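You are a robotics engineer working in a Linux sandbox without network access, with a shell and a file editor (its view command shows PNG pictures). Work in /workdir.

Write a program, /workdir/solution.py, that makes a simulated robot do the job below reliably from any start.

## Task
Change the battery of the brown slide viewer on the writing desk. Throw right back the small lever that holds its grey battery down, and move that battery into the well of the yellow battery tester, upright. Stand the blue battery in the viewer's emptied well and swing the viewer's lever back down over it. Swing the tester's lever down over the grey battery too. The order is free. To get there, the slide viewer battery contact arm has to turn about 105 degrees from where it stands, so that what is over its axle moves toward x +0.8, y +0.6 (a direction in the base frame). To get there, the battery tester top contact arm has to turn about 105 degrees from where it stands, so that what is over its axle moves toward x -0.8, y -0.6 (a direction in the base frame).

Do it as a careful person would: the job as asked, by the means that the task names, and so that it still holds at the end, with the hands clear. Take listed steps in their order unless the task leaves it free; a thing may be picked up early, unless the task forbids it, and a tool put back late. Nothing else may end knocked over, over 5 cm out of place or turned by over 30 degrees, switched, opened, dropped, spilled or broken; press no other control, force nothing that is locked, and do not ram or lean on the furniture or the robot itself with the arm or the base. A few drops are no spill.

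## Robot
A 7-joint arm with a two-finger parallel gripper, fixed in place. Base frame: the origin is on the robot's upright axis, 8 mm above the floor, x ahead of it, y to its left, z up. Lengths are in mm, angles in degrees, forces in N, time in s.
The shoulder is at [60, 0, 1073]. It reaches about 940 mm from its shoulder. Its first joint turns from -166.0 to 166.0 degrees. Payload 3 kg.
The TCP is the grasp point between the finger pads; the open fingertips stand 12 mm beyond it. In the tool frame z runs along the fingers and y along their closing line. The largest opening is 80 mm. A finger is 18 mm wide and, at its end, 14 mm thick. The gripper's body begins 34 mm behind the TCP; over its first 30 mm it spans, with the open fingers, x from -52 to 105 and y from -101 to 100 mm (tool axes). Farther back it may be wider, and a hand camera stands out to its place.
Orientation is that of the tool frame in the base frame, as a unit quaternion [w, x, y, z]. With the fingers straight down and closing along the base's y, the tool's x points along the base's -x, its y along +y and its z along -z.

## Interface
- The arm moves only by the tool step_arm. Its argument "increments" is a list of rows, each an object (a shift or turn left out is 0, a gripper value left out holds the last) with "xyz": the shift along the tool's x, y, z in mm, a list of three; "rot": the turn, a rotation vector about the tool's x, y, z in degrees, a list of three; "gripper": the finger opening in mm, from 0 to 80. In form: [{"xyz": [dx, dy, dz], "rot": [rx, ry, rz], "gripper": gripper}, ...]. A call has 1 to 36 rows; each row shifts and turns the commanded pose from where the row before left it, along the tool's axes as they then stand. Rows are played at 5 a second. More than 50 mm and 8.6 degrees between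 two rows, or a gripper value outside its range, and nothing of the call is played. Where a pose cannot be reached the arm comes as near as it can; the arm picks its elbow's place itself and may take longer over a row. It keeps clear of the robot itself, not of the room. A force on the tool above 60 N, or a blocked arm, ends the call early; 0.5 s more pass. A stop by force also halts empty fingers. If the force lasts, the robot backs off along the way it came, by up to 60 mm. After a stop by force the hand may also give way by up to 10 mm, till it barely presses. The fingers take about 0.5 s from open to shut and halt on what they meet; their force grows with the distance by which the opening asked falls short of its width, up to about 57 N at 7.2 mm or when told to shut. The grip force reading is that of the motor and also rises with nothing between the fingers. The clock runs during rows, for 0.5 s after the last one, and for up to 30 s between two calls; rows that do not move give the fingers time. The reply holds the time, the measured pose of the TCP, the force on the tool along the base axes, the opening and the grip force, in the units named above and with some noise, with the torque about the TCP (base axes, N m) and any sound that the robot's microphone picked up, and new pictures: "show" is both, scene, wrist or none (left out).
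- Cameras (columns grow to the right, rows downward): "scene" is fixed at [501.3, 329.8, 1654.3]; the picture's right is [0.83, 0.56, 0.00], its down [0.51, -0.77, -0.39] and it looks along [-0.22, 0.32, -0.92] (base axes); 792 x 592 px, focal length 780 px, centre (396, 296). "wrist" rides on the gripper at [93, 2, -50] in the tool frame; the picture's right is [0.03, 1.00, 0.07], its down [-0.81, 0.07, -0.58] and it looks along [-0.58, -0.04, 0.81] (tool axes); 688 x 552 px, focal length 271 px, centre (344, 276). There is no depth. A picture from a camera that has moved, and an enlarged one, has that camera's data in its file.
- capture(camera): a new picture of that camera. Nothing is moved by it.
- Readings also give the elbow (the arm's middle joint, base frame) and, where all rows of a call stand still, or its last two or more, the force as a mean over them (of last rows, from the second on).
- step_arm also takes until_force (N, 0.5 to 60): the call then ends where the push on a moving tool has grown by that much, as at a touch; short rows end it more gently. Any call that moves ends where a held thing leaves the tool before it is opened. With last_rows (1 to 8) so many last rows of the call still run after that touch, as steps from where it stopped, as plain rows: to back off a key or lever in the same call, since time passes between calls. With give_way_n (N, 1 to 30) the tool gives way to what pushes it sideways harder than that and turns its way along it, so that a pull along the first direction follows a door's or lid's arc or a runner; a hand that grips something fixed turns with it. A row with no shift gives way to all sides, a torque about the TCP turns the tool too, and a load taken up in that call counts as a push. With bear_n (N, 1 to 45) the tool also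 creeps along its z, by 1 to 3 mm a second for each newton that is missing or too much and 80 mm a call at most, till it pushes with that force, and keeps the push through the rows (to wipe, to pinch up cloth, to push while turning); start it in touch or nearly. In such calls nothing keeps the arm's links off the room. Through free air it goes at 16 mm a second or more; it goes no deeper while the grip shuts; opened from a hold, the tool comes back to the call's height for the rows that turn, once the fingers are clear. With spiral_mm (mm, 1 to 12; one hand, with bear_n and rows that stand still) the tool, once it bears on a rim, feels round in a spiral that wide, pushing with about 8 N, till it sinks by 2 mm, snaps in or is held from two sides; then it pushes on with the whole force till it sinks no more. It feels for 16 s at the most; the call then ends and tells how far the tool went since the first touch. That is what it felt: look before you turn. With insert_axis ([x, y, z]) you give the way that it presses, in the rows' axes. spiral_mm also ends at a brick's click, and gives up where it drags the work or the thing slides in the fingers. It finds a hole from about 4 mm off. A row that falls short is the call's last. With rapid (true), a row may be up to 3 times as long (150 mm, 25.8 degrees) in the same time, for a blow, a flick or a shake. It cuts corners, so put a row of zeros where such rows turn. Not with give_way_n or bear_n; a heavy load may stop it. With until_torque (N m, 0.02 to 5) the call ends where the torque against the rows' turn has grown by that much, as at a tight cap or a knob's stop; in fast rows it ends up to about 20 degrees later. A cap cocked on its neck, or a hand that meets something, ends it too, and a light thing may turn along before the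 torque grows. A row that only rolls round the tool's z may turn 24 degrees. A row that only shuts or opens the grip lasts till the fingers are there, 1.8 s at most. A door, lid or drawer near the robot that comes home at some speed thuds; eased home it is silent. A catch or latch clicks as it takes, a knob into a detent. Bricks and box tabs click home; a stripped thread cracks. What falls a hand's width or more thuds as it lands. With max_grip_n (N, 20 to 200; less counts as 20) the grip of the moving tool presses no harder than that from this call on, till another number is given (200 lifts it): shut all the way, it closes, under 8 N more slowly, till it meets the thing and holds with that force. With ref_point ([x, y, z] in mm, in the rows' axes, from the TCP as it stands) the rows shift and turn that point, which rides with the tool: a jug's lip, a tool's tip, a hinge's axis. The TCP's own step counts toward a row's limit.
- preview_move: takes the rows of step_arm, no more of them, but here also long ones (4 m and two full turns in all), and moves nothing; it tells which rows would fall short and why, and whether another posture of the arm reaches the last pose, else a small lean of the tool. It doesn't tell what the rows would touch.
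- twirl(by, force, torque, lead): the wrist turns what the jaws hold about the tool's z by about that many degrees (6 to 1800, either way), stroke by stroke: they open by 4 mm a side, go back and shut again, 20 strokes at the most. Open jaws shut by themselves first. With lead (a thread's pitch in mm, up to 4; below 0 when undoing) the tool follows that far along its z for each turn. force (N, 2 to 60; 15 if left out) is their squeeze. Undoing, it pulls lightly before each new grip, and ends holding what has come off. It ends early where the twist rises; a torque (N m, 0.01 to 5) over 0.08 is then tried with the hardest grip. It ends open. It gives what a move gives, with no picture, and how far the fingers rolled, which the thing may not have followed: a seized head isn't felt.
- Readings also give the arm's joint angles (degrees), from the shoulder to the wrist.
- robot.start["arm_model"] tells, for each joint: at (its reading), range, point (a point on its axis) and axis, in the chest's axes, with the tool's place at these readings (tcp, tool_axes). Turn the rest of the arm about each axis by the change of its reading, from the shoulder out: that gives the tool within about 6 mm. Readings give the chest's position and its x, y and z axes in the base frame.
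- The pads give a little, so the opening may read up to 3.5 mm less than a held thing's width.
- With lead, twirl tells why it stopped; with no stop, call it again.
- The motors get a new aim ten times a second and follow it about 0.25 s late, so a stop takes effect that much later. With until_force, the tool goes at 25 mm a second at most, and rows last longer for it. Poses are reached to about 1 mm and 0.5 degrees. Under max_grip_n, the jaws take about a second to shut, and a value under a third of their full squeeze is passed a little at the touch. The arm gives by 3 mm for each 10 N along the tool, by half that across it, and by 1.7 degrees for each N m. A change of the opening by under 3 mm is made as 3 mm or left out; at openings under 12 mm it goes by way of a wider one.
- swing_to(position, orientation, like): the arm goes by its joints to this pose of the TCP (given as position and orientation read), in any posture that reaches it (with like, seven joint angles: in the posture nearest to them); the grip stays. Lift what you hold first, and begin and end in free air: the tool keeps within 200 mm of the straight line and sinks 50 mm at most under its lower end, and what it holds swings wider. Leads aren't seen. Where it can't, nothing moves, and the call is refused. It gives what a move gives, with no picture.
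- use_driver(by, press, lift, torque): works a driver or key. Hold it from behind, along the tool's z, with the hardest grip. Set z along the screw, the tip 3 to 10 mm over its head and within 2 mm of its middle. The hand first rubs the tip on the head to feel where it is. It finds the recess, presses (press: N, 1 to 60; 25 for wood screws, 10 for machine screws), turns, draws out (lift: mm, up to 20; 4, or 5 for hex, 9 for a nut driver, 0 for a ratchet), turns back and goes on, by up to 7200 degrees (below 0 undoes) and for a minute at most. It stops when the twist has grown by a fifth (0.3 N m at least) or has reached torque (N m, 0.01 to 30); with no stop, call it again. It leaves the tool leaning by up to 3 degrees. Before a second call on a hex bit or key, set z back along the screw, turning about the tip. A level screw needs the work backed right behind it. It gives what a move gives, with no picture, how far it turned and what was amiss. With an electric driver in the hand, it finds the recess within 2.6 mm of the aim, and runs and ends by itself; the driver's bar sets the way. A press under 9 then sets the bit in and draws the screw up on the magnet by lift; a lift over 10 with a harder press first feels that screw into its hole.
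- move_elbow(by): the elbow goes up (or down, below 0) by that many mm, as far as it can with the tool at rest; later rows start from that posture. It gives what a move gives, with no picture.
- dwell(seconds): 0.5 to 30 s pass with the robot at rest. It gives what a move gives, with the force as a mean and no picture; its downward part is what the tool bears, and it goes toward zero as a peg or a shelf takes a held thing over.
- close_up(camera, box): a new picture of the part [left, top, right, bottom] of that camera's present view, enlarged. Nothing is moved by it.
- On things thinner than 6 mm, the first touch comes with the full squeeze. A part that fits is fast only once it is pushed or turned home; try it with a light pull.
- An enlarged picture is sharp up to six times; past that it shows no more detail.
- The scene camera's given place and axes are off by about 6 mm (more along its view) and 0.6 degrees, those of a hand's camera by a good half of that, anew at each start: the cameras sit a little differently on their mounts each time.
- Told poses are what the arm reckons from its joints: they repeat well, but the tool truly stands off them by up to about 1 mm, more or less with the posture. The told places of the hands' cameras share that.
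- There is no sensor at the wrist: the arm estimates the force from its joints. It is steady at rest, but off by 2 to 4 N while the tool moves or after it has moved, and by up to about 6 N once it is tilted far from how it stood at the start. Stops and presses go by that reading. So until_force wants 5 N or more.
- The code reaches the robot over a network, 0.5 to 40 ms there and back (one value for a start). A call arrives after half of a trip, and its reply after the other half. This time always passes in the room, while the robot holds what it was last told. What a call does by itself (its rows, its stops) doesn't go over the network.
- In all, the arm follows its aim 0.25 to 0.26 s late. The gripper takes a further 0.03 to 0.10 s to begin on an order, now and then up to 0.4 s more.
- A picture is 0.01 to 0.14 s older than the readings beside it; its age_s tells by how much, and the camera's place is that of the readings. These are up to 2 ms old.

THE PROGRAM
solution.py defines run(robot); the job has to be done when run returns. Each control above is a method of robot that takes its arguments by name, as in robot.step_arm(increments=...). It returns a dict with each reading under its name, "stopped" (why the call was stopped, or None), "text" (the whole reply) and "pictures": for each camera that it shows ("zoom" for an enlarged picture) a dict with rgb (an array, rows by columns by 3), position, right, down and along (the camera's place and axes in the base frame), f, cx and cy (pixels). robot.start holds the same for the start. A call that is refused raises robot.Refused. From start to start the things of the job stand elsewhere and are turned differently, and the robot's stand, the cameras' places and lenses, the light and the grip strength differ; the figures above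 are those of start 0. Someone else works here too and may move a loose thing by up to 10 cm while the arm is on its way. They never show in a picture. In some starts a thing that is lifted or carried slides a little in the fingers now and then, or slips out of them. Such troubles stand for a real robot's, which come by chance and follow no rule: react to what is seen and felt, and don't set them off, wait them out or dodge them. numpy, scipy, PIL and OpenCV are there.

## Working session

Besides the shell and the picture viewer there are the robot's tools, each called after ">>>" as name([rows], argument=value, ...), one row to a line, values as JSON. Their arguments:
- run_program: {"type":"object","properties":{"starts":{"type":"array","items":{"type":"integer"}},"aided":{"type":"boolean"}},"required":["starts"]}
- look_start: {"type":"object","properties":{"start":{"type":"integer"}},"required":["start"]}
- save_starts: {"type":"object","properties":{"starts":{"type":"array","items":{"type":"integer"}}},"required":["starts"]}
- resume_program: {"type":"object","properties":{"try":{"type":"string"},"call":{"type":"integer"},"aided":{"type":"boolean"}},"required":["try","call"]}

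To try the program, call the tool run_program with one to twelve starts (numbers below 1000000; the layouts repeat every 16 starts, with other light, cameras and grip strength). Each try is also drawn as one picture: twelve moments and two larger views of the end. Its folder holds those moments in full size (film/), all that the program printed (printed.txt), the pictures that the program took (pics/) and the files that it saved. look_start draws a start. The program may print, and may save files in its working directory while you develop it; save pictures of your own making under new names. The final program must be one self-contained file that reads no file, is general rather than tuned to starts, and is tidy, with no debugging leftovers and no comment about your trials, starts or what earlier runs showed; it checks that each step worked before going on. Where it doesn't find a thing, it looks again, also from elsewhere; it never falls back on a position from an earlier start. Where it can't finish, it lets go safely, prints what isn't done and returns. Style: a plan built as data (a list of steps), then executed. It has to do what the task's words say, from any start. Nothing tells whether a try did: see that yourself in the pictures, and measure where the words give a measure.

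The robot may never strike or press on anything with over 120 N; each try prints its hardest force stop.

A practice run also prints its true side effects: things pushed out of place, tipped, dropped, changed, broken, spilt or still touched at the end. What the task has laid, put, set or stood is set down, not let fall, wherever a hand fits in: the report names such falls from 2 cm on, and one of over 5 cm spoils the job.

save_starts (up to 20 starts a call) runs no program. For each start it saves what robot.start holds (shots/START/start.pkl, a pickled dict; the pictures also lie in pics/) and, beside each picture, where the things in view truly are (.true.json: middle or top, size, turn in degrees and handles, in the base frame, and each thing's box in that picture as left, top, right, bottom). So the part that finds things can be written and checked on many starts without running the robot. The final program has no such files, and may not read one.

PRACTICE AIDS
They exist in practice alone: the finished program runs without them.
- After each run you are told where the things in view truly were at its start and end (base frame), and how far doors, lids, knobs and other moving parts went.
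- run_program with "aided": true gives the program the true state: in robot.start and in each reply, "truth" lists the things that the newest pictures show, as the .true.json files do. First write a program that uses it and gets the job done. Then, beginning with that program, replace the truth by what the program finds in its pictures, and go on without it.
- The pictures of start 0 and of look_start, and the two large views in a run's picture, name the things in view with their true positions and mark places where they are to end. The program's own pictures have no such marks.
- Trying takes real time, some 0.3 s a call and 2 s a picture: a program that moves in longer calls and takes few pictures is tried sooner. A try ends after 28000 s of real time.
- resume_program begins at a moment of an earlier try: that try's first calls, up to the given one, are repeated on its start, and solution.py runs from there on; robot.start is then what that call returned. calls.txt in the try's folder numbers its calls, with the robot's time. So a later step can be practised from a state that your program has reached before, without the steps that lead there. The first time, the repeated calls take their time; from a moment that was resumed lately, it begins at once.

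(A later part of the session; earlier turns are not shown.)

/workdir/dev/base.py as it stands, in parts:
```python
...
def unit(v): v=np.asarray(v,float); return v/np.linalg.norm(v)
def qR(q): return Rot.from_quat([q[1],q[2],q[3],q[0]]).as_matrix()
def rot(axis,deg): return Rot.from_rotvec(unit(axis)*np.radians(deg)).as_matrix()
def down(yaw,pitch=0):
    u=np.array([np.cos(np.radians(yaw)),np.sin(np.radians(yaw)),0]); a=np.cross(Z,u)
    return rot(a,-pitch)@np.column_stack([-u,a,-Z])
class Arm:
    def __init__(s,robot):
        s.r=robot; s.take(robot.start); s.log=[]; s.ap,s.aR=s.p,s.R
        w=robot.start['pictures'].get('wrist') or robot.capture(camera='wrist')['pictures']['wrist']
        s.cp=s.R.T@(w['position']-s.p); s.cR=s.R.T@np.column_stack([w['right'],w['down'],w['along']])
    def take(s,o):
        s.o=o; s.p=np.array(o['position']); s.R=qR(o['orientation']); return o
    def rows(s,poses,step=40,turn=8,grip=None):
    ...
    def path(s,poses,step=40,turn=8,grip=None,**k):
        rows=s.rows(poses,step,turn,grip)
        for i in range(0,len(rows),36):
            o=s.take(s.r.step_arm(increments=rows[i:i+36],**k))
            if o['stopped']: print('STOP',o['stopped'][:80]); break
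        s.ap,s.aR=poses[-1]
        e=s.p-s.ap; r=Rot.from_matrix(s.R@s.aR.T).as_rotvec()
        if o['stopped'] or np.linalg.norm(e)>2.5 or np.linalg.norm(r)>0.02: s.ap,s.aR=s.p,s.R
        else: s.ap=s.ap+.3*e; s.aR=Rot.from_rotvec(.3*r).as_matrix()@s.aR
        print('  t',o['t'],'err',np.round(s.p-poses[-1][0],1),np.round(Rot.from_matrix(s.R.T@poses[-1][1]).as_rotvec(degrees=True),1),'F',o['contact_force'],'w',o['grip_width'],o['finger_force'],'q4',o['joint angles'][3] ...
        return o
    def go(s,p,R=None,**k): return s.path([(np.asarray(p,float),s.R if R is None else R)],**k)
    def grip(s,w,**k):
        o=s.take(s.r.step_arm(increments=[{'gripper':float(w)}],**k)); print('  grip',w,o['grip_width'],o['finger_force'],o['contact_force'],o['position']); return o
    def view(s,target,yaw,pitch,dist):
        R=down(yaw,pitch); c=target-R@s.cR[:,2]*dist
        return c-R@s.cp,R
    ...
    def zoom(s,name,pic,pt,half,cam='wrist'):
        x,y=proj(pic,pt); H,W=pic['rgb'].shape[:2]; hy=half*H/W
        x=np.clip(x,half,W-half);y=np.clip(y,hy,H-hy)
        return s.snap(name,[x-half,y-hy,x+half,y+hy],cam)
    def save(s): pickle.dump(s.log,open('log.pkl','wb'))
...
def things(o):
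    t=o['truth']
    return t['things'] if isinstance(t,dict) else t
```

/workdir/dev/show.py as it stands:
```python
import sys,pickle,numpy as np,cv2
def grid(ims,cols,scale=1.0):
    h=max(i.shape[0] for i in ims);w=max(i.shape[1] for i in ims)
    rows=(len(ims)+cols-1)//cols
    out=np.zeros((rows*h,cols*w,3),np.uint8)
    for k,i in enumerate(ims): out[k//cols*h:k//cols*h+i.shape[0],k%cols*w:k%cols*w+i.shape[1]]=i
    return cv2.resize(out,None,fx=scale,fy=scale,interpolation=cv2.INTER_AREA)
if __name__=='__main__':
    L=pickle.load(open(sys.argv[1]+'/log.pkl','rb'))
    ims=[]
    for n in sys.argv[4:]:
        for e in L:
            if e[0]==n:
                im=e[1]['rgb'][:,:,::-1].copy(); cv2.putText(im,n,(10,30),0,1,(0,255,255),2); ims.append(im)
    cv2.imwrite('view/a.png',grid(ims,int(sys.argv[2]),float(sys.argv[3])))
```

View /workdir/view/a.png

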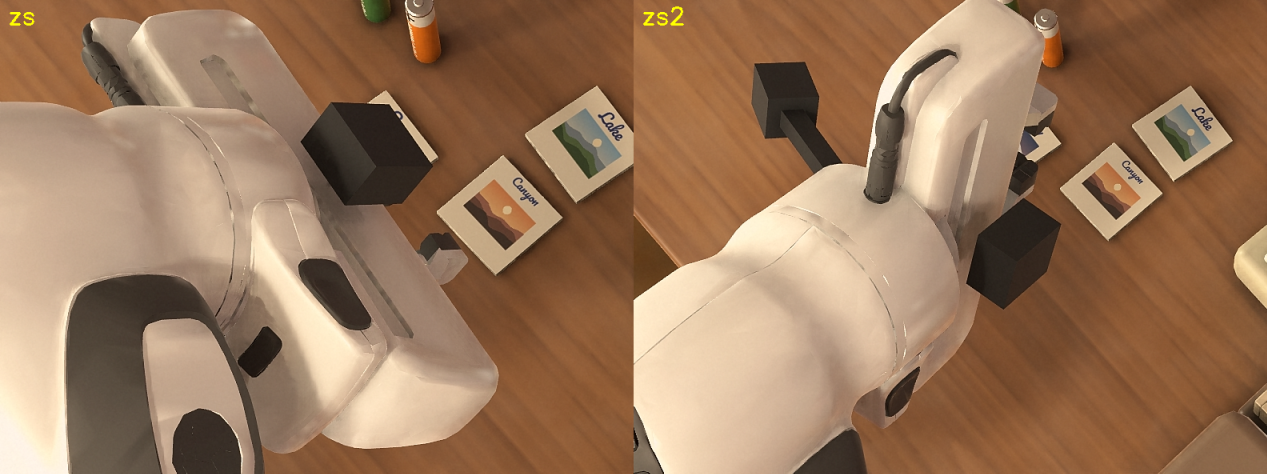

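```bash
cd /workdir; mkdir -p src; cat > dev/shape.py <<'E'
"""Offline: identify the shapes (and the camera's mount) from many pictures."""
import sys; sys.path.insert(0,'dev')
from base import *
from show import grid
from scipy.optimize import least_squares
from scipy.ndimage import gaussian_filter1d
np.set_printoptions(precision=2,suppress=True,linewidth=200)
def cues(rgb):
    r,g,b=np.moveaxis(rgb.astype(np.float32),2,0); l=np.sqrt((r+g+b)/765)*1.5
    y=(g-b)/(g+b+20)
    return dict(red=(r-g)/(r+g+20),yellow=y,pale=-y,light=l,dark=-l,cool=(b-r)/(b+r+20))
def box_edges(lo,hi,r,eye,n=8):
    lo=np.array(lo,float)+r;hi=np.array(hi,float)-r; out=[]
    for i in range(3):
        j,k=(i+1)%3,(i+2)%3
        for sj in (0,1):
            for sk in (0,1):
                vj=eye[j]>hi[j] if sj else eye[j]<lo[j]; vk=eye[k]>hi[k] if sk else eye[k]<lo[k]
                if vj!=vk and hi[i]-lo[i]>4: out.append((i,sj,sk))
    return out
def edge_pts(lo,hi,r,e,fr):
    lo=np.array(lo,float)+r;hi=np.array(hi,float)-r; i,sj,sk=e; j,k=(i+1)%3,(i+2)%3
    P=np.zeros((len(fr),3));P[:,i]=lo[i]+fr*(hi[i]-lo[i]);P[:,j]=(lo,hi)[sj][j];P[:,k]=(lo,hi)[sk][k]
    o=np.zeros(3);o[j]=2*sj-1;o[k]=2*sk-1
    return P,np.eye(3)[i],o
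S=dict(pu=20.7,pz=54,l0=2,l1=44,lw=8,lt=2.8,lr=2,cw=12.3,ch=20,ci=9.4,p0=17.5,p1=23.5,pw=6,
  t0=-84,t1=17,tw=40,tr=7,th=28,d0=-42,d1=-24,dw=26,b0=-73,b1=-57,bw=15,bh=5,
  g0=-91,g1=-73,ga=23,gb=57,gh=40,gl=34,v0=-122,v1=-17,va=-25,vb=105,vr=12,vh=34,s0=13.7,s1=27.7,sw=7,sz=3.8,
  Y1=8.6,Y2=7.3,Z0=-6,Y3=13.5)
def parts(kind,S,x):
    g=type('g',(),S); k=x[4]; F=rot(Z,x[3])*k; o=x[:3]
    if kind=='hand':
        p,R,w=x[0],x[1],x[2]
    Fl=F@rot([0,1,0],x[5]); ol=o+F@[g.pu,0,g.pz]
    P=[(ol,Fl,(-g.l1,-g.lw,-g.lt),(g.l0,g.lw,g.lt),g.lr,'red',None),(o,F,(g.p0,-g.pw,0),(g.p1,g.pw,51),.5,'dark',[(2,a,b) for a in(0,1) for b in (0,1)])]
    if x[5]>80: P.append((ol,Fl,(-g.s1,-g.sw,-g.sz),(-g.s0,g.sw,-g.lt),0,'yellow',None))
    if kind=='t':
        P+=[(o,F,(-g.cw,-g.cw,0),(g.cw,g.cw,g.ch),.7,'dark',None),(o,F,(g.t0,-g.tw,-g.th),(g.t1,g.tw,0),g.tr,'yellow',None),
            (o,F,(g.d0,-g.dw,.3),(g.d1,g.dw,.3),0,'pale',None),(o,F,(g.b0,-g.bw,0),(g.b1,g.bw,g.bh),1,'pale',None)]
    else:
        P+=[(o,F,(-g.cw,-g.cw,0),(g.cw,g.cw,g.ch),.7,'light',None),(o,F,(g.g0,g.ga,g.gl),(g.g1,g.gb,g.gh),1,'light',None),
            (o,F,(g.v0,g.va,-74.5),(g.v1,g.vb,g.vh),g.vr,'cool',None),(o,F,(-6,-6,0),(6,6,50),0,None,None)]
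    return P
def hand(S,v):
    g=type('g',(),S);P=[]
    for s in(1,-1):
        F=v['R']*[1,s,1];o=v['p']+F[:,1]*v['w']/2
        P+=[(o,F,(9,0,g.Z0),(9,g.Y1,12),0,'dark',[(1,1,1),(2,1,1)]),(o,F,(-9,0,g.Z0),(9,g.Y2,g.Z0),0,'dark',[(1,0,0),(0,1,0)]),
            (o,F,(9,g.Y1,g.Z0),(9,g.Y3,12),0,'light',[(1,1,1)])]
    return P
def cam(v,c): return v['pos']+v['C']@c[:3],v['C']@Rot.from_rotvec(c[3:],degrees=True).as_matrix()
def pr(v,c,P):
    e,C=cam(v,c);d=(P-e)@C; return d[...,:2]/d[...,2:]*v['f']+v['c']
def hidden(P,eye,boxes):
    h=np.zeros(len(P),bool)
    for o,F,lo,hi,r,*_ in boxes:
        Fi=np.linalg.inv(F);a=Fi@(eye-o);d=(P-eye)@Fi.T
        t0=(np.array(lo)+.3*r-a)/d;t1=(np.array(hi)-.3*r-a)/d
        n=np.minimum(t0,t1).max(1);f=np.maximum(t0,t1).min(1)
        h|=(n<f)&(n<1-2/np.linalg.norm(d,axis=1))&(n>0)
    return h
def match(v,c,PS,win,ishand=False):
    eye,C=cam(v,c);M=[]
    fb=[(v['p']+s*v['R'][:,1]*v['w']/2,v['R']*[1,s,1],(-11,-1,-40),(11,28,14),0) for s in(1,-1)]
    for pi,(o,F,lo,hi,r,cue,only) in enumerate(PS):
        if cue is None: continue
        k=np.linalg.norm(F[:,0])
        for e in (only if ishand else box_edges(lo,hi,r,np.linalg.solve(F,eye-o))):
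            if only and e not in only: continue
            fr=np.linspace(.15,.85,7);P,t,out=edge_pts(lo,hi,r,e,fr);P=o+P@F.T;t=F@t/k
            n=unit(np.cross(t,P[0]-eye));sg=np.sign(n@(P[0]-o-F@(np.add(lo,hi)/2)));n*=sg;Q=P+n*r*k
            px=np.linalg.norm(Q[3]-eye)/v['f'];st=px*.5;s=np.arange(-win-4*px,win+4*px,st)
            G=Q[:,None,None]+s[None,:,None,None]*n+np.linspace(-.6,.6,5)[None,None,:,None]*t
            xy=pr(v,c,G).astype(np.float32);H,W=v['rgb'].shape[:2]
            ok=((xy>1)&(xy<[W-2,H-2])).all((1,2,3))&((Q-eye)@C[:,2]>10)
            if not ishand: ok&=~hidden(Q,eye,[b for j,b in enumerate(PS) if j!=pi]+fb)
            if not ok.any(): continue
            pf=cv2.remap(v['cue'][cue],xy.reshape(7,-1,2),None,cv2.INTER_LINEAR).reshape(7,-1,5).mean(2)
            d=-gaussian_filter1d(pf,2.5,axis=1,order=1)*2.5*2.5
            j=np.argmax(d*np.exp(-.5*(s/win)**2)*(abs(s)<win),1);ar=np.arange(7);j=np.clip(j,1,len(s)-2)
            a,b,cc=d[ar,j-1],d[ar,j],d[ar,j+1];ok&=(b>.05)&(b>=a)&(b>=cc)
            off=s[j]+st*.5*(a-cc)/np.minimum(a-2*b+cc,-1e-9)
            if ok.any(): M.append((pi,e,fr[ok],sg,pr(v,c,Q+off[:,None]*n)[ok],pr(v,c,Q)[ok]))
    return M
def resid(v,c,PS,M):
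    eye,C=cam(v,c);R=[np.zeros(0)]
    for pi,e,fr,sg,xy,_ in M:
        o,F,lo,hi,r,*_=PS[pi];k=np.linalg.norm(F[:,0]);P,t,_=edge_pts(lo,hi,r,e,fr);P=o+P@F.T-eye;t=F@t
        q=P[0];n=np.array([t[1]*q[2]-t[2]*q[1],t[2]*q[0]-t[0]*q[2],t[0]*q[1]-t[1]*q[0]]);n*=sg/np.sqrt(n@n)
        d=np.c_[(xy-v['c'])/v['f'],np.ones(len(xy))]@C.T
        R.append(d@n*(P@C[:,2])-r*k)
    return np.concatenate(R)
def mkview(pic,o):
    return dict(rgb=pic['rgb'],cue=cues(pic['rgb']),pos=pic['position'],C=np.column_stack([pic['right'],pic['down'],pic['along']]),f=pic['f'],c=np.array([pic['cx'],pic['cy']])-.5,p=np.array(o['position']),R=qR(o['orientation']),w=o['grip_width'])
def draw(v,M):
    im=v['rgb'][:,:,::-1].copy()
    for m in M:
        for a,b in zip(m[4],m[5]):
            cv2.circle(im,tuple(np.int32(b*16)),24,(255,255,0),-1,cv2.LINE_AA,4);cv2.line(im,tuple(np.int32(a*16)),tuple(np.int32(b*16)),(0,255,0),1,cv2.LINE_AA,4)
    return im
if __name__=='__main__':
    L=pickle.load(open('runs/002_start0/log.pkl','rb'))
    V=[(n[1],mkview(p,o)) for n,p,o,_ in L if n[:2] in('zv','zt','zg')]+[(n[0],mkview(p,o)) for n,p,o,_ in L if n[0] in 'vt']+[('g',mkview(p,o)) for n,p,o,_ in L if n=='b']
    keys=list(S);x0=np.r_[np.zeros(6),473,649,793,35,.965,2.1,549,535,748,37,.965,110,[S[k] for k in keys]]
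    def PS(kind,v,x):
        s=dict(zip(keys,x[18:]))
        return hand(s,v) if kind=='g' else parts(kind,s,x[6:12] if kind=='v' else x[12:18])
    x=x0.copy()
    for it,win in enumerate((5,3,3,2,1.2,.8)):
        sig=np.r_[3,3,3,.4,.4,.4,2,2,2,2,1e-4,.1,2,2,2,2,1e-4,.1,[(.01 if it==0 else .3 if k in('pu','pz','th') else 3) for k in keys]]
        Ms=[match(v,x[:6],PS(kd,v,x),win,kd=='g') for kd,v in V]
        f=lambda x:np.concatenate([resid(v,x[:6],PS(kd,v,x),M)*(1 if v['f']>400 else .4) for (kd,v),M in zip(V,Ms)]+[(x-x0)/sig*.2])
        r=least_squares(f,x,loss='cauchy',f_scale=win/6,x_scale=sig,max_nfev=12);x=r.x
        print(win,np.median(abs(r.fun)),x[:18])
    print({k:round(float(a),2) for k,a in zip(keys,x[18:])})
    cv2.imwrite('view/a.png',grid([draw(V[i][1],Ms[i]) for i in (2,7,11,13,18,9)],3,.85))
E
time python3 dev/shape.py
```

```text
5 0.36203325930772884 [ -1.4   -2.55  -3.05   0.16  -0.04   0.8  472.6  648.96 794.91  35.12   0.97   2.46 548.32 535.07 748.86  36.63   0.96 109.29]
3 0.19166141184371227 [ -2.94  -3.25  -0.5    0.56   0.5   -0.18 472.83 649.24 793.77  34.97   0.97   2.44 548.48 535.74 748.22  36.92   0.96 109.36]
3 0.1558633806059574 [ -2.87  -2.38   1.61   0.65   0.44  -0.22 473.2  649.28 795.72  34.73   0.96   2.22 548.94 535.97 750.26  36.83   0.97 110.16]
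2 0.12165609474179281 [ -2.95  -2.13   1.92   0.73   0.45  -0.29 473.23 649.2  795.75  34.79   0.96   2.35 549.01 535.93 750.28  36.89   0.97 110.07]
1.2 0.08650702320247072 [ -3.05  -1.72   2.48   0.86   0.47  -0.35 473.25 649.13 796.27  34.82   0.95   2.14 548.99 535.87 750.28  36.98   0.96 109.93]
0.8 0.054843886320522714 [ -3.11  -1.79   2.39   0.85   0.49  -0.39 473.21 649.11 796.2   34.86   0.96   2.13 548.98 535.86 750.19  37.02   0.98 109.93]
{'pu': 19.16, 'pz': 50.39, 'l0': 3.26, 'l1': 43.81, 'lw': 7.64, 'lt': 2.81, 'lr': 2.34, 'cw': 12.54, 'ch': 16.82, 'ci': 9.4, 'p0': 15.74, 'p1': 22.21, 'pw': 5.22, 't0': -81.8, 't1': 18.2, 'tw': 38.0, 'tr': 8.48, 'th': 28.0, 'd0': -42.45, 'd1': -23.36, 'dw': 26.03, 'b0': -70.7, 'b1': -53.64, 'bw': 15.03, 'bh': 4.4, 'g0': -87.7, 'g1': -75.82, 'ga': 18.24, 'gb': 57.33, 'gh': 36.53, 'gl': 38.31, 'v0': -124.88, 'v1': -20.78, 'va': -25.28, 'vb': 101.63, 'vr': 13.29, 'vh': 31.31, 's0': 12.41, 's1': 25.08, 'sw': 6.36, 'sz': 3.92, 'Y1': 7.64, 'Y2': 6.76, 'Z0': -1.63, 'Y3': 13.5}
real	0m49.588s
user	0m54.499s
sys	0m0.395s
```

View /workdir/view/a.png

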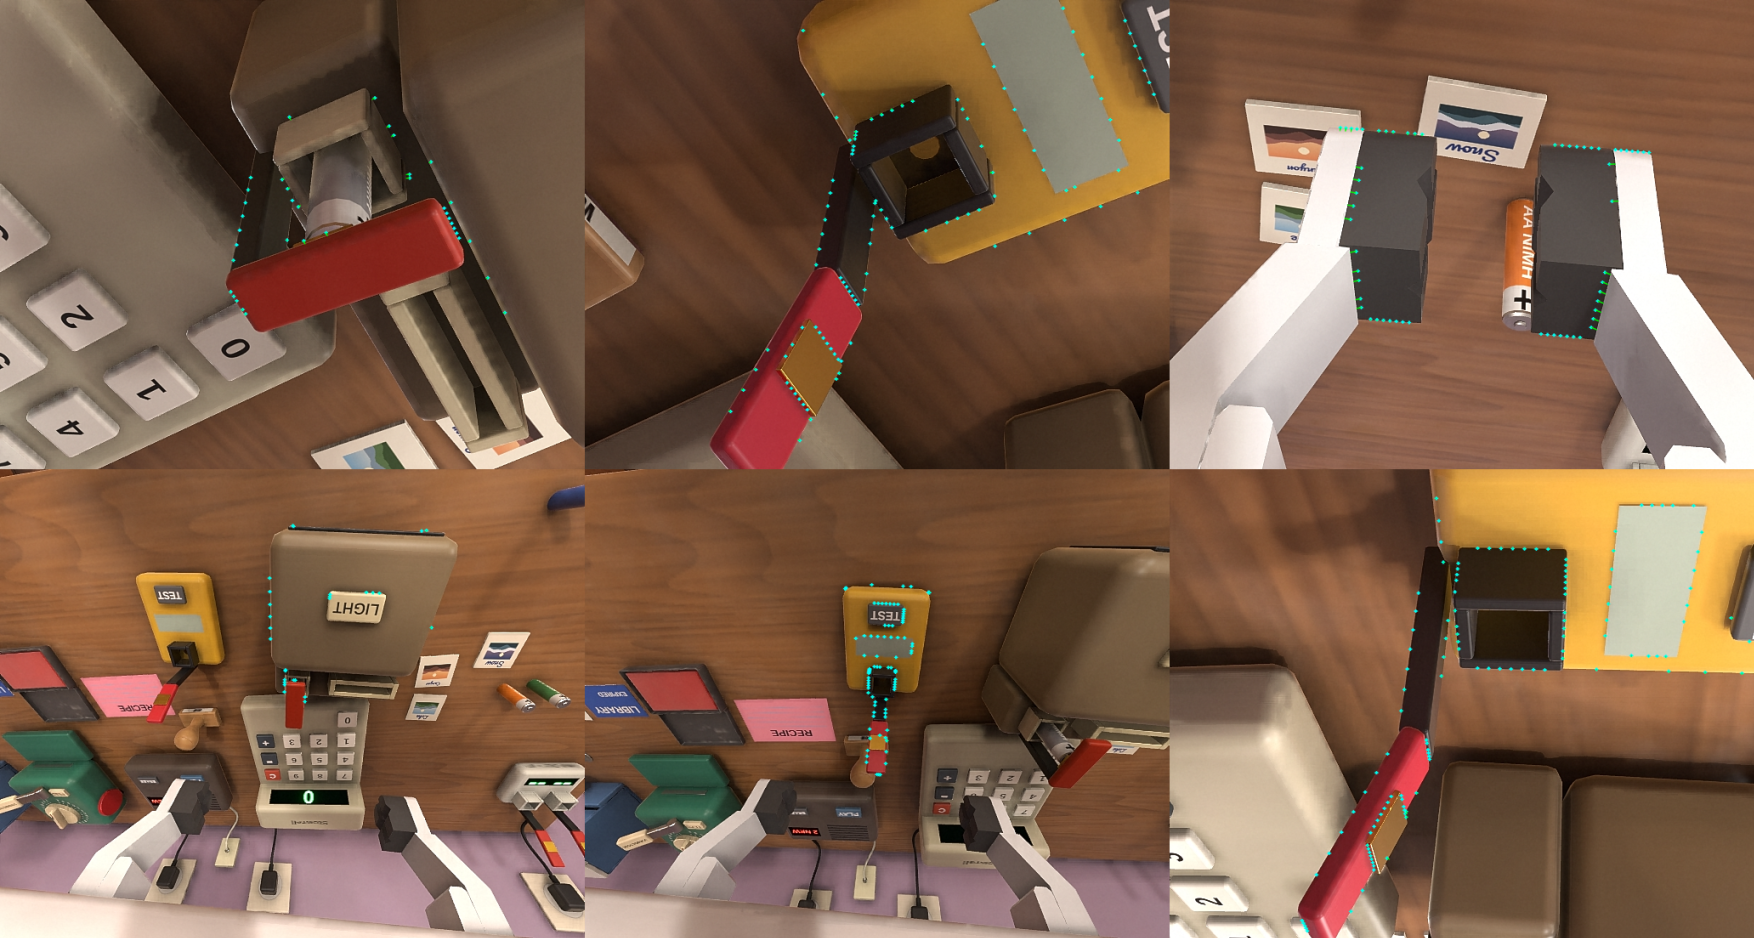

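```bash
cd /workdir; cat > dev/e6.py <<'E'
def run(robot):
    A=Arm(robot); K={}
    def upd(o):
        bs=[]
        for t in things(o):
            if t['name']=='battery': bs.append(t)
            else: K[t['name']]=t
        K['bs']=bs
    V,T='slide viewer battery contact arm','battery tester top contact arm'
    upd(robot.start)
    def frame(n):
        u=unit(np.cross(K[n]['axis'],Z)); return u,np.degrees(np.arctan2(u[1],u[0])),np.array(K[n]['pivot'])
    def snap(n):
        A.take(robot.dwell(seconds=0.5)); p=A.snap(n); upd(A.log[-1][3]); return p
    k=(K[V]['pivot'][2]-min(b['foot_top_z'][0] for b in K['bs']))/128.5
    sc=robot.start['pictures']['scene']; c=sc['position']+sc['along']*(A.p[2]-330-sc['position'][2])/sc['along'][2]
    az=np.degrees(np.arctan2(c[1],c[0]-60))
    for i,d in enumerate((-8,8)):
        A.go([60+640*np.cos(np.radians(az+d)),640*np.sin(np.radians(az+d)),A.ap[2]-(20 if i==0 else 0)],down(az))
        snap(f's{i}'); A.snap(f'zs{i}',[144,20,544,341])
    for w in (80,0,34):
        A.grip(w); p=snap(f'g{w}')
        for s in ((-1,1) if w else (0,)): A.zoom(f'zg{w}_{s}',p,A.p+A.R[:,1]*s*(w/2+8),65)
    A.grip(80)
    safe=K[V]['pivot'][2]+110
    def over(p,R,grip=None): A.path([(np.array([*A.ap[:2],max(safe,A.ap[2])]),A.aR),(np.array([*p[:2],safe]),R)],grip=grip)
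    def tour(nm,n,well,vs):
        u,yaw,pv=frame(n); c=np.array(K[well]['top'])+[0,0,40]
        for j,(dy,pt,dist) in enumerate(vs):
            p,R=A.view(c,yaw+dy,pt,dist); p[2]=max(p[2],K[V]['pivot'][2]+65)
            A.go(p,R,grip=80)
            p=snap(f'{nm}{j}'); A.zoom(f'z{nm}{j}',p,c-u*15,110)
    vs=((0,0,190),(0,0,280),(55,5,200),(-55,5,200),(-10,22,230))
    tour('t',T,'battery tester well',vs); tour('v',V,'slide viewer battery well',vs)
    for a0,a1,p0 in ((2,26,24),(26,54,34),(54,82,40),(82,113,44)):
        u,yaw,pv=frame(V); a0=K[V]['now']
        def pose(ang,p):
            R=down(yaw,p); return pv+36*k*(-u*np.cos(np.radians(ang))+Z*np.sin(np.radians(ang)))-R[:,2]*4,R
        p,R=pose(a0,p0)
        if a1==26: A.go(p+Z*35,R,grip=32)
        A.go(p,R,step=15); pic=snap(f'l{a1}a'); A.zoom(f'zl{a1}a',pic,A.p-Z*15,120); A.grip(0,max_grip_n=60)
        A.path([pose(a,p0+a0-a) for a in np.linspace(a0,a1,8)[1:]]); A.grip(32)
        pic=snap(f'l{a1}b'); A.zoom(f'zl{a1}b',pic,A.p-Z*15,120); print('LEVER',K[V]['now'],K[V]['pivot'])
    A.go(A.ap+Z*40-u*10,A.aR)
    tour('vo',V,'slide viewer battery well',vs[:1]+vs[2:4])
    def move(i,well,n,yawg):
        b=K['bs'][i]; p=np.array([*b['centre'][:2],b['foot_top_z'][1]-4]); R=down(yawg,20)
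        over(p,R,34); A.go(p+Z*30,R); pic=snap(f'p{i}'); A.zoom(f'zp{i}',pic,A.p-Z*40,110)
        b=K['bs'][i]; p=np.array([*b['centre'][:2],b['foot_top_z'][1]-4])
        A.go(p,R,step=10);pic=snap(f'q{i}'); A.zoom(f'zq{i}',pic,A.p-Z*20,90); A.grip(0,max_grip_n=60)
        A.go(p+Z*45,R,step=10); pic=snap(f'h{i}'); A.zoom(f'zh{i}',pic,A.p-Z*20,90)
        u,yaw,pv=frame(n); R=down(yaw,20); p=np.array(K[well]['top'])+Z*(b['size'][2]-4)
        over(p,R); A.go(p+Z*40,R); pic=snap(f'i{i}'); A.zoom(f'zi{i}',pic,A.p-Z*35,120)
        A.go(p-Z*3,R,step=5,until_force=6); pic=snap(f'j{i}'); A.zoom(f'zj{i}',pic,A.p-Z*20,100); A.grip(30); A.go(p+Z*50,R,step=15); snap('x'); print('BAT',K['bs'][i],K[well],K[n])
    move(0,'battery tester well',T,frame(V)[1]); A.go(A.ap+Z*60,A.aR)
    tour('tb',T,'battery tester well',vs[:1]); tour('ve',V,'slide viewer battery well',vs[:1]+vs[2:4])
    c=np.array(K['bs'][1]['centre'])
    for j,dy in enumerate((-50,-110,-90)):
        p,R=A.view(c,frame(V)[1]+dy,5,220)
        if j==0: over(p,R)
        A.go(p,R); p=snap(f'b{j}'); A.zoom(f'zb{j}',p,c,65)
    move(1,'slide viewer battery well',V,frame(V)[1]-90)
    A.save()
    print(' \n'*1500)
E
cat dev/base.py dev/e6.py > solution.py
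```

```text
(no output)
```

>>> run_program(starts=[9,4,10], aided=true)

```text
start 9: the program ran to its end; ended at 153 s after 201 calls; force stops 0; side effects: the hand isn't clear of viewer cell arm; picture: runs/007_start9/film.png
truly, at the start (base frame, mm): slide viewer battery contact arm middle [438.0, 589.0, 970.0], turned to 2.3 degrees (shut 0.0, open 110.0); battery middle [439.0, 590.0, 938.0], turned -50.0 degrees; battery tester well top [518.0, 455.0, 860.0], turned -45.0 degrees; television stand middle [-400.0, 1641.0, 334.0], turned -43.0 degrees; battery tester top contact arm middle [539.0, 477.0, 940.0], turned to 110.0 degrees (shut 0.0, open 110.0); battery middle [272.0, 658.0, 857.0], turned -66.0 degrees; slide viewer battery well top [439.0, 590.0, 911.0], turned -50.0 degrees
truly, at the end (base frame, mm): slide viewer battery contact arm middle [461.0, 610.0, 991.0], turned to 110.0 degrees (shut 0.0, open 110.0); battery middle [518.0, 456.0, 888.0], turned -45.0 degrees; battery tester well top [518.0, 455.0, 860.0], turned -45.0 degrees; battery tester top contact arm middle [539.0, 477.0, 940.0], turned to 110.0 degrees (shut 0.0, open 110.0); battery middle [438.0, 591.0, 938.0], turned 24.0 degrees; slide viewer battery well top [438.0, 591.0, 911.0], turned -50.0 degrees; slide viewer light button middle [342.0, 568.0, 951.0], slid to -0.0 (shut 0.0, open 3.0); slide viewer middle [368.0, 588.0, 898.0], turned -50.0 degrees; adding machine zero button middle [448.0, 692.0, 876.0], slid to -0.0 (shut 0.0, open 3.0); adding machine two button middle [508.0, 693.0, 876.0], slid to -0.0 (shut 0.0, open 3.0); adding machine three button middle [540.0, 664.0, 876.0], slid to -0.0 (shut 0.0, open 3.0); adding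 machine one button middle [477.0, 723.0, 876.0], slid to -0.0 (shut 0.0, open 3.0); adding machine plus button middle [571.0, 634.0, 876.0], slid to -0.0 (shut 0.0, open 3.0); adding machine five button middle [537.0, 724.0, 876.0], slid to -0.0 (shut 0.0, open 3.0); adding machine six button middle [569.0, 694.0, 876.0], slid to -0.0 (shut 0.0, open 3.0); adding machine four button middle [506.0, 753.0, 876.0], slid to -0.0 (shut 0.0, open 3.0)
truly, parts that move: slide viewer battery contact arm turns from 0 (shut) to 110 (open) degrees: 2.3 at the start, 2.2 to 110 on the way, 110 at the end; battery tester top contact arm turns from 0 (shut) to 110 (open) degrees: 110 at the start, 110 to 110 on the way, 110 at the end; slide viewer light button slides from 0 (shut) to 3 (open) mm: -0 at the start, -0 to -0 on the way, -0 at the end; battery tester test button slides from 0 (shut) to 3 (open) mm: -0 at the start, -0 to -0 on the way, -0 at the end; adding machine plus button slides from 0 (shut) to 3 (open) mm: -0 at the start, -0 to -0 on the way, -0 at the end; adding machine three button slides from 0 (shut) to 3 (open) mm: -0 at the start, -0 to -0 on the way, -0 at the end; adding machine minus button slides from 0 (shut) to 3 (open) mm: -0 at the start, -0 to -0 on the way, -0 at the end; adding machine zero button slides from 0 (shut) to 3 (open) mm: -0 at the start, -0 to -0 on the way, -0 at the end

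start 4: the program ran to its end; ended at 155 s after 201 calls; force stops 0; side effects: the hand isn't clear of viewer cell arm; picture: runs/007_start4/film.png
truly, at the start (base frame, mm): slide viewer battery contact arm middle [422.0, 621.0, 828.0], turned to 2.1 degrees (shut 0.0, open 110.0); battery middle [422.0, 622.0, 800.0], turned -36.0 degrees; battery tester well top [495.0, 505.0, 734.0], turned -64.0 degrees; television stand middle [-253.0, 1558.0, 280.0], turned -46.0 degrees; battery tester top contact arm middle [518.0, 516.0, 802.0], turned to 110.0 degrees (shut 0.0, open 110.0); battery middle [221.0, 606.0, 731.0], turned 168.0 degrees; slide viewer battery well top [422.0, 622.0, 777.0], turned -36.0 degrees; battery tester test button middle [440.0, 478.0, 735.0], slid to -0.0 (shut 0.0, open 3.0); slide viewer light button middle [347.0, 582.0, 812.0], slid to -0.0 (shut 0.0, open 3.0); battery tester middle [469.0, 492.0, 744.0], turned -64.0 degrees; slide viewer middle [364.0, 605.0, 766.0], turned -36.0 degrees; index card middle [639.0, 462.0, 709.0], turned -46.0 degrees; rubber stamp middle [595.0, 561.0, 744.0], turned -46.0 degrees; ink pad middle [705.0, 358.0, 714.0], turned -46.0 degrees; adding machine plus button middle [541.0, 651.0, 747.0], slid to -0.0 (shut 0.0, open 3.0)
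truly, at the end (base frame, mm): slide viewer battery contact arm middle [435.0, 644.0, 846.0], turned to 110.0 degrees (shut 0.0, open 110.0); battery middle [494.0, 506.0, 757.0], turned -72.0 degrees; battery tester well top [495.0, 505.0, 734.0], turned -64.0 degrees; television stand middle [-253.0, 1558.0, 280.0], turned -46.0 degrees; battery tester top contact arm middle [518.0, 516.0, 802.0], turned to 110.0 degrees (shut 0.0, open 110.0); battery middle [420.0, 624.0, 801.0], turned -101.0 degrees; slide viewer battery well top [420.0, 623.0, 777.0], turned -35.0 degrees; slide viewer light button middle [346.0, 581.0, 812.0], slid to -0.0 (shut 0.0, open 3.0); slide viewer middle [362.0, 604.0, 766.0], turned -35.0 degrees; adding machine zero button middle [437.0, 706.0, 747.0], slid to -0.0 (shut 0.0, open 3.0); adding machine two button middle [489.0, 704.0, 747.0], slid to -0.0 (shut 0.0, open 3.0); adding machine three button middle [515.0, 678.0, 747.0], slid to -0.0 (shut 0.0, open 3.0); adding machine one button middle [463.0, 731.0, 747.0], slid to -0.0 (shut 0.0, open 3.0); adding machine plus button middle [541.0, 651.0, 747.0], slid to -0.0 (shut 0.0, open 3.0); adding machine five button middle [515.0, 730.0, 747.0], slid to -0.0 (shut 0.0, open 3.0); adding machine six button middle [541.0, 703.0, 747.0], slid to -0.0 (shut 0.0, open 3.0)
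truly, parts that move: slide viewer battery contact arm turns from 0 (shut) to 110 (open) degrees: 2.1 at the start, 1.5 to 110 on the way, 110 at the end; battery tester top contact arm turns from 0 (shut) to 110 (open) degrees: 110 at the start, 110 to 110 on the way, 110 at the end; battery tester test button slides from 0 (shut) to 3 (open) mm: -0 at the start, -0 to -0 on the way, -0 at the end; slide viewer light button slides from 0 (shut) to 3 (open) mm: -0 at the start, -0 to -0 on the way, -0 at the end; adding machine plus button slides from 0 (shut) to 3 (open) mm: -0 at the start, -0 to -0 on the way, -0 at the end; adding machine three button slides from 0 (shut) to 3 (open) mm: -0 at the start, -0 to -0 on the way, -0 at the end; adding machine minus button slides from 0 (shut) to 3 (open) mm: -0 at the start, -0 to -0 on the way, -0 at the end; adding machine two button slides from 0 (shut) to 3 (open) mm: -0 at the start, -0 to -0 on the way, -0 at the end

start 10: the program ran to its end; ended at 159 s after 201 calls; force stops 0; side effects: the hand isn't clear of viewer cell arm; picture: runs/007_start10/film.png
truly, at the start (base frame, mm): slide viewer battery contact arm middle [452.0, 666.0, 869.0], turned to 1.9 degrees (shut 0.0, open 110.0); battery middle [452.0, 667.0, 840.0], turned -44.0 degrees; battery tester well top [546.0, 535.0, 770.0], turned -60.0 degrees; battery tester top contact arm middle [569.0, 549.0, 842.0], turned to 110.0 degrees (shut 0.0, open 110.0); battery middle [264.0, 663.0, 767.0], turned 103.0 degrees; slide viewer battery well top [452.0, 667.0, 816.0], turned -44.0 degrees; battery tester test button middle [491.0, 503.0, 772.0], slid to -0.0 (shut 0.0, open 3.0); slide viewer light button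 middle [369.0, 637.0, 852.0], slid to -0.0 (shut 0.0, open 3.0)
truly, at the end (base frame, mm): slide viewer battery contact arm middle [474.0, 686.0, 887.0], turned to 110.0 degrees (shut 0.0, open 110.0); battery middle [547.0, 536.0, 795.0], turned -74.0 degrees; battery tester well top [546.0, 535.0, 770.0], turned -60.0 degrees; battery tester top contact arm middle [569.0, 549.0, 842.0], turned to 110.0 degrees (shut 0.0, open 110.0); slide viewer battery well top [455.0, 667.0, 816.0], turned -44.0 degrees; slide viewer light button middle [372.0, 637.0, 852.0], slid to -0.0 (shut 0.0, open 3.0); slide viewer middle [392.0, 658.0, 804.0], turned -44.0 degrees; adding machine zero button middle [471.0, 758.0, 784.0], slid to -0.0 (shut 0.0, open 3.0); adding machine two button middle [525.0, 758.0, 784.0], slid to -0.0 (shut 0.0, open 3.0); adding machine three button middle [553.0, 731.0, 784.0], slid to -0.0 (shut 0.0, open 3.0); adding machine one button middle [497.0, 785.0, 784.0], slid to -0.0 (shut 0.0, open 3.0); adding machine plus button middle [581.0, 703.0, 784.0], slid to -0.0 (shut 0.0, open 3.0); adding machine five button middle [552.0, 785.0, 784.0], slid to -0.0 (shut 0.0, open 3.0); adding machine six button middle [579.0, 758.0, 784.0], slid to -0.0 (shut 0.0, open 3.0); adding machine four button middle [524.0, 812.0, 784.0], slid to -0.0 (shut 0.0, open 3.0); adding machine minus button middle [607.0, 730.0, 784.0], slid to -0.0 (shut 0.0, open 3.0)
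truly, parts that move: slide viewer battery contact arm turns from 0 (shut) to 110 (open) degrees: 1.9 at the start, 1.5 to 110 on the way, 110 at the end; battery tester top contact arm turns from 0 (shut) to 110 (open) degrees: 110 at the start, 110 to 110 on the way, 110 at the end; battery tester test button slides from 0 (shut) to 3 (open) mm: -0 at the start, -0 to -0 on the way, -0 at the end; slide viewer light button slides from 0 (shut) to 3 (open) mm: -0 at the start, -0 to -0 on the way, -0 at the end; adding machine plus button slides from 0 (shut) to 3 (open) mm: -0 at the start, -0 to -0 on the way, -0 at the end; adding machine zero button slides from 0 (shut) to 3 (open) mm: -0 at the start, -0 to -0 on the way, -0 at the end; adding machine three button slides from 0 (shut) to 3 (open) mm: -0 at the start, -0 to -0 on the way, -0 at the end; adding machine two button slides from 0 (shut) to 3 (open) mm: -0 at the start, -0 to -0 on the way, -0 at the end
```

```bash
cd /workdir; for s in 9 4 10; do grep -E 'LEVER|BAT|STOP|grip 0' -A0 runs/007_start$s/printed.txt | grep -v '^--' | cut -c1-42 | tr '\n' ';'; echo; done; python3 dev/show.py runs/007_start10 4 0.62 s0 zl26a zl113b zp0 zh0 zi0 zi1 zve0; cp view/a.png view/b.png; python3 dev/show.py runs/007_start10 3 1 zg80_-1 zg0_0 zg80_1
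```

```text
  grip 0 0.0 38.7 [-0.6, -0.7, 0.6] [389.2;  grip 0 16.9 54.7 [1.3, -0.7, 0.7] [425.6;LEVER 25.6 [455.0, 604.0, 969.0];  grip 0 16.9 53.8 [2.8, -0.4, 1.0] [427.1;LEVER 53.1 [455.0, 604.0, 969.0];  grip 0 16.6 53.9 [3.1, -2.8, 1.1] [436.1;LEVER 81.6 [455.0, 604.0, 969.0];  grip 0 16.9 54.1 [2.6, -0.1, 0.2] [448.9;LEVER 110.0 [455.0, 604.0, 969.0];  grip 0 14.0 54.0 [1.5, -1.8, -0.2] [437.;STOP stopped in row 9: the force on the to;BAT {'name': 'battery', 'centre': [518.0, ;  grip 0 14.0 53.5 [1.9, -2.5, 0.7] [271.7;STOP stopped in row 9: the force on the to;BAT {'name': 'battery', 'centre': [438.0, ;
  grip 0 0.0 37.8 [-0.8, -2.5, 0.7] [308.6;  grip 0 14.3 48.8 [0.3, -1.3, 0.4] [413.1;LEVER 25.5 [432.0, 637.0, 827.0];  grip 0 14.3 49.3 [-0.9, -0.2, -1.5] [414;LEVER 53.3 [432.0, 638.0, 827.0];  grip 0 14.3 49.2 [-0.2, -1.1, 0.0] [420.;LEVER 81.6 [432.0, 639.0, 827.0];  grip 0 14.3 49.1 [0.1, -0.1, -1.1] [428.;LEVER 110.0 [431.0, 638.0, 827.0];  grip 0 11.9 48.9 [-0.1, -1.2, -0.7] [420;STOP stopped in row 9: the force on the to;BAT {'name': 'battery', 'centre': [494.0, ;  grip 0 11.9 48.6 [0.4, -1.3, 0.2] [220.3;STOP stopped in row 9: the force on the to;BAT {'name': 'battery', 'centre': [420.0, ;
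  grip 0 0.0 17.9 [-0.2, 0.5, 1.1] [267.7,;  grip 0 15.2 25.0 [0.5, -0.4, 0.2] [440.8;LEVER 25.2 [467.0, 681.0, 868.0];  grip 0 15.2 24.7 [0.9, 0.2, -0.4] [443.2;LEVER 53.0 [468.0, 681.0, 868.0];  grip 0 15.6 24.6 [0.2, 0.9, 0.7] [451.0,;LEVER 81.1 [469.0, 681.0, 868.0];  grip 0 15.2 24.7 [-0.6, 2.3, 0.7] [463.0;LEVER 110.0 [469.0, 681.0, 868.0];  grip 0 12.9 25.2 [1.1, 0.3, 1.0] [455.4,;BAT {'name': 'battery', 'centre': [547.0, ;  grip 0 12.5 24.9 [-3.1, 0.1, 5.5] [263.9;STOP stopped in row 5: the held thing left;BAT {'name': 'battery', 'centre': [264.0, ;
```

View /workdir/view/b.png

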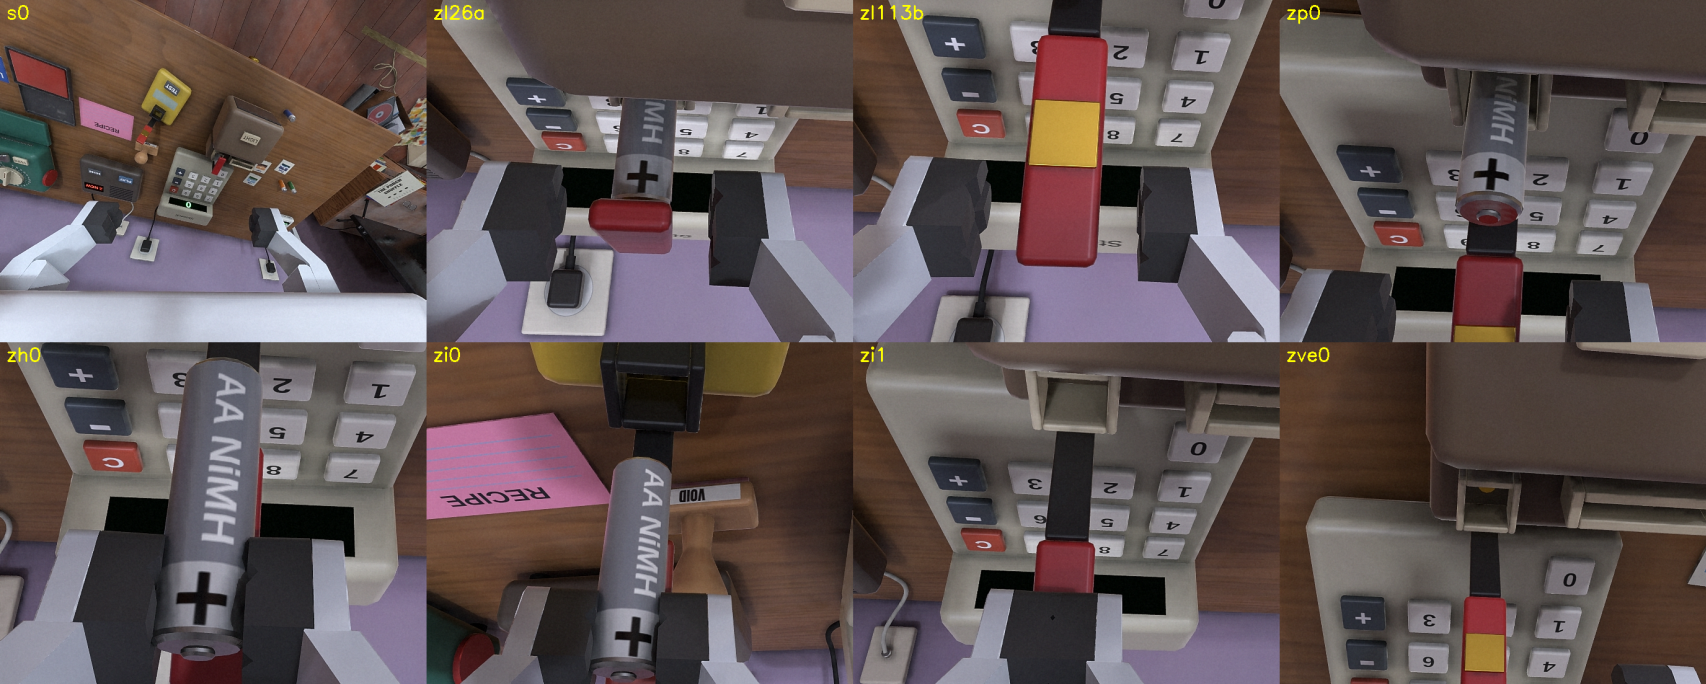

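View /workdir/view/a.png

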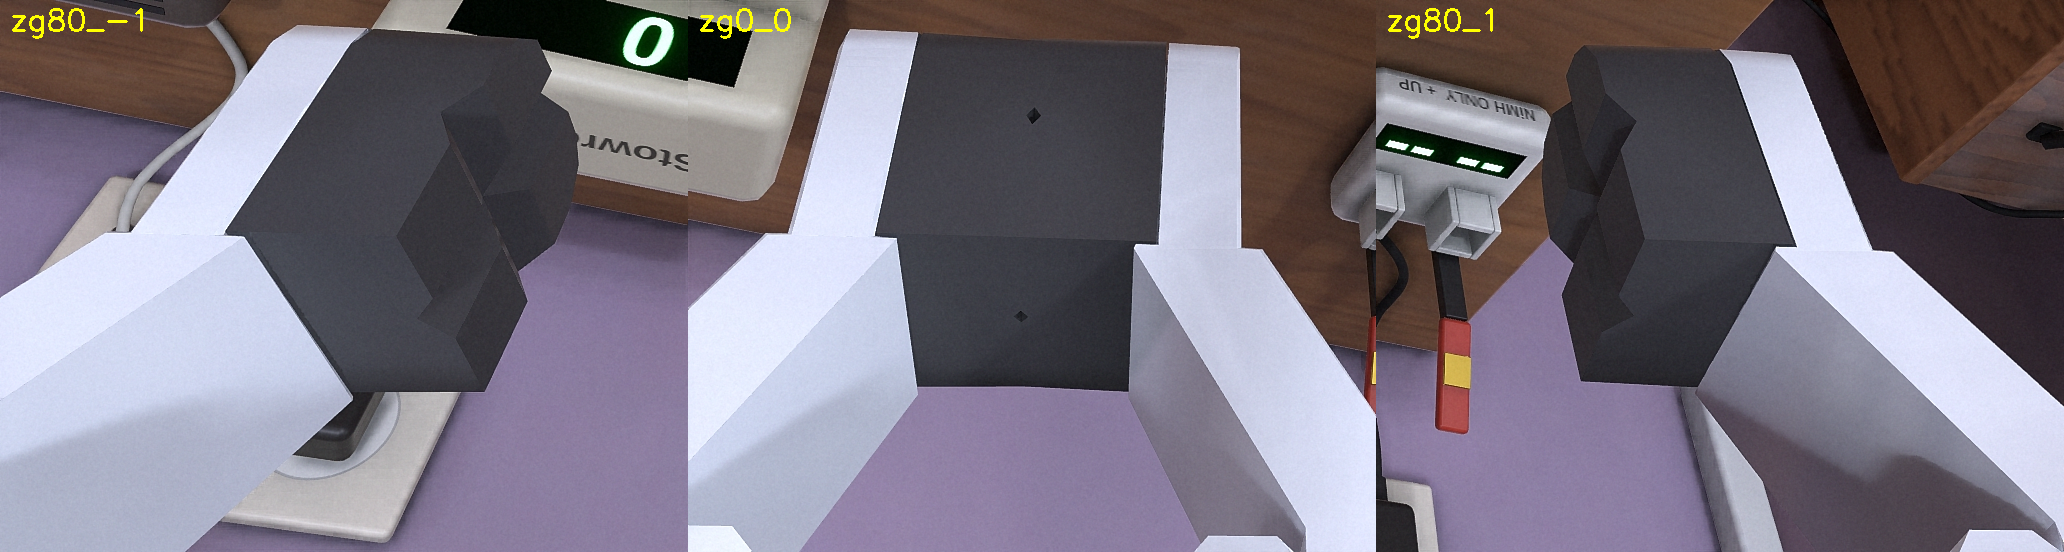

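```bash
cd /workdir; grep -B3 -A8 'held thing' runs/007_start10/printed.txt | cut -c1-200; cat > dev/fing.py <<'E'
import sys; sys.path.insert(0,'dev')
from shape import *
L={n:(p,o) for n,p,o,_ in pickle.load(open('runs/007_start10/log.pkl','rb'))}
print(L['h1'][1]['stopped'],L['h1'][1]['text'][:600])
pts=dict(A=[(226,232),(420,246),(188,235),(471,243)],B=[(396,238),(268,238)],C=[(485,391),(206,381)],D=[(131,233),(495,250),(101,234),(553,247)],E=[(245,237),(401,248),(208,239),(446,245)],F=[(352,398),(320,392),(230,393),(441,398)],G=[(352,41),(353,58),(229,40),(480,50)])
vs=[('zg80_-1',-1),('zg80_1',1),('zg0_0',-1),('zg0_0',1)]
V=[(mkview(*L[n]),s) for n,s in vs]
def f(x):
    r=[]
    for i,k in enumerate(pts):
        P=x[6+3*i:9+3*i]
        for (v,s),xy in zip(V,pts[k]): r+=list(pr(v,x[:6],v['p']+v['R']@[P[0],s*(P[1]+v['w']/2),P[2]])-xy)
    return np.r_[r,x[:3]/3,x[3:6]/.4,(x[9]+x[12])*100]
r=least_squares(f,np.zeros(6+3*len(pts)));print(r.x[:6],abs(r.fun).max(),[v['w'] for v,s in V]);print(dict(zip(pts,r.x[6:].reshape(-1,3))))
E
python3 dev/fing.py
```

```text
  t 138.5 err [-0.6  0.3  0.2] [-0.1 -0.2  0.1] F [-0.2, -0.1, 1.0] w 34.2 0.0 q4 77.6 []
  t 141.0 err [0.6 0.1 2.3] [ 0.2 -0.1  0. ] F [0.1, 2.3, 2.2] w 34.2 0.2 q4 76.8 []
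  grip 0 12.5 24.9 [-3.1, 0.1, 5.5] [263.9, 663.5, 790.1]
STOP stopped in row 5: the held thing left the tool; the commanded pose is now the me
  t 144.7 err [ 0.4 -0.2 -0.9] [ 0.2  0.1 -0. ] F [-0.3, -0.5, -0.9] w 0.0 19.1 q4 78.2 []
  t 150.3 err [-1.1  0.6 -0.6] [ 0.1 -0.2 -0.1] F [0.3, -0.5, -0.1] w 0.0 19.3 q4 83.4 []
  t 151.3 err [-0.6 -0.5  0.2] [ 0.2 -0.1 -0.2] F [1.2, -0.2, -0.3] w 0.0 19.0 q4 84.5 []
  t 154.7 err [-0.6  0.5  0. ] [-0.3 -0.1  0.1] F [0.3, 0.5, 0.8] w 0.0 19.2 q4 83.3 []
  grip 30 30.0 0.1 [0.1, -0.3, 0.8] [454.3, 667.3, 857.7]
  t 158.1 err [-0.6  0.1  0.5] [-0.3 -0.1 -0. ] F [0.6, 1.3, -1.4] w 30.0 0.0 q4 84.4 []
BAT {'name': 'battery', 'centre': [264.0, 663.0, 767.0], 'size': [14.0, 13.0, 49.0], 'yaw': 101.0, 'tilt': 0, 'foot_top_z': [743.0, 792.0]} {'name': 'slide viewer battery well', 'top': [455.0, 667.0, 
 
None t: 145.8
position: [264.4, 662.9, 832.0]
orientation: [0.162, 0.37, 0.912, -0.064]
contact_force: [-0.4, -0.4, -1.0]
mean force: [-0.36, -0.45, -0.94]
torque: [-0.05, 0.02, -0.05]
grip_width: 0.0
finger_force: 19.0
joint angles: [118.1, 71.6, -62.8, 78.2, 43.5, 71.3, 100.7]
elbow: [-22.1, 310.0, 1136.9]
chest position: [0.0, 0.1, 1072.9]
chest axes: [[1.0, 0.0, 0.0], [0.0, 1.0, 0.0], [0.0, 0.0, 1.0]]
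[ 0.3   2.13  1.71 -0.03 -0.15 -0.07] 3.0526564061086106 [80.2, 80.2, 0.0, 0.0]
{'A': array([ 8.49,  8.16, -4.36]), 'B': array([ 9.19, -1.41, -4.71]), 'C': array([-9.19, -0.71, -3.96]), 'D': array([ 8.58, 12.95, -4.56]), 'E': array([ 8.81,  6.8 , -4.77]), 'F': array([-8.62,  6.81, -4.9 ]), 'G': array([8.74, 8.14, 9.57])}
```

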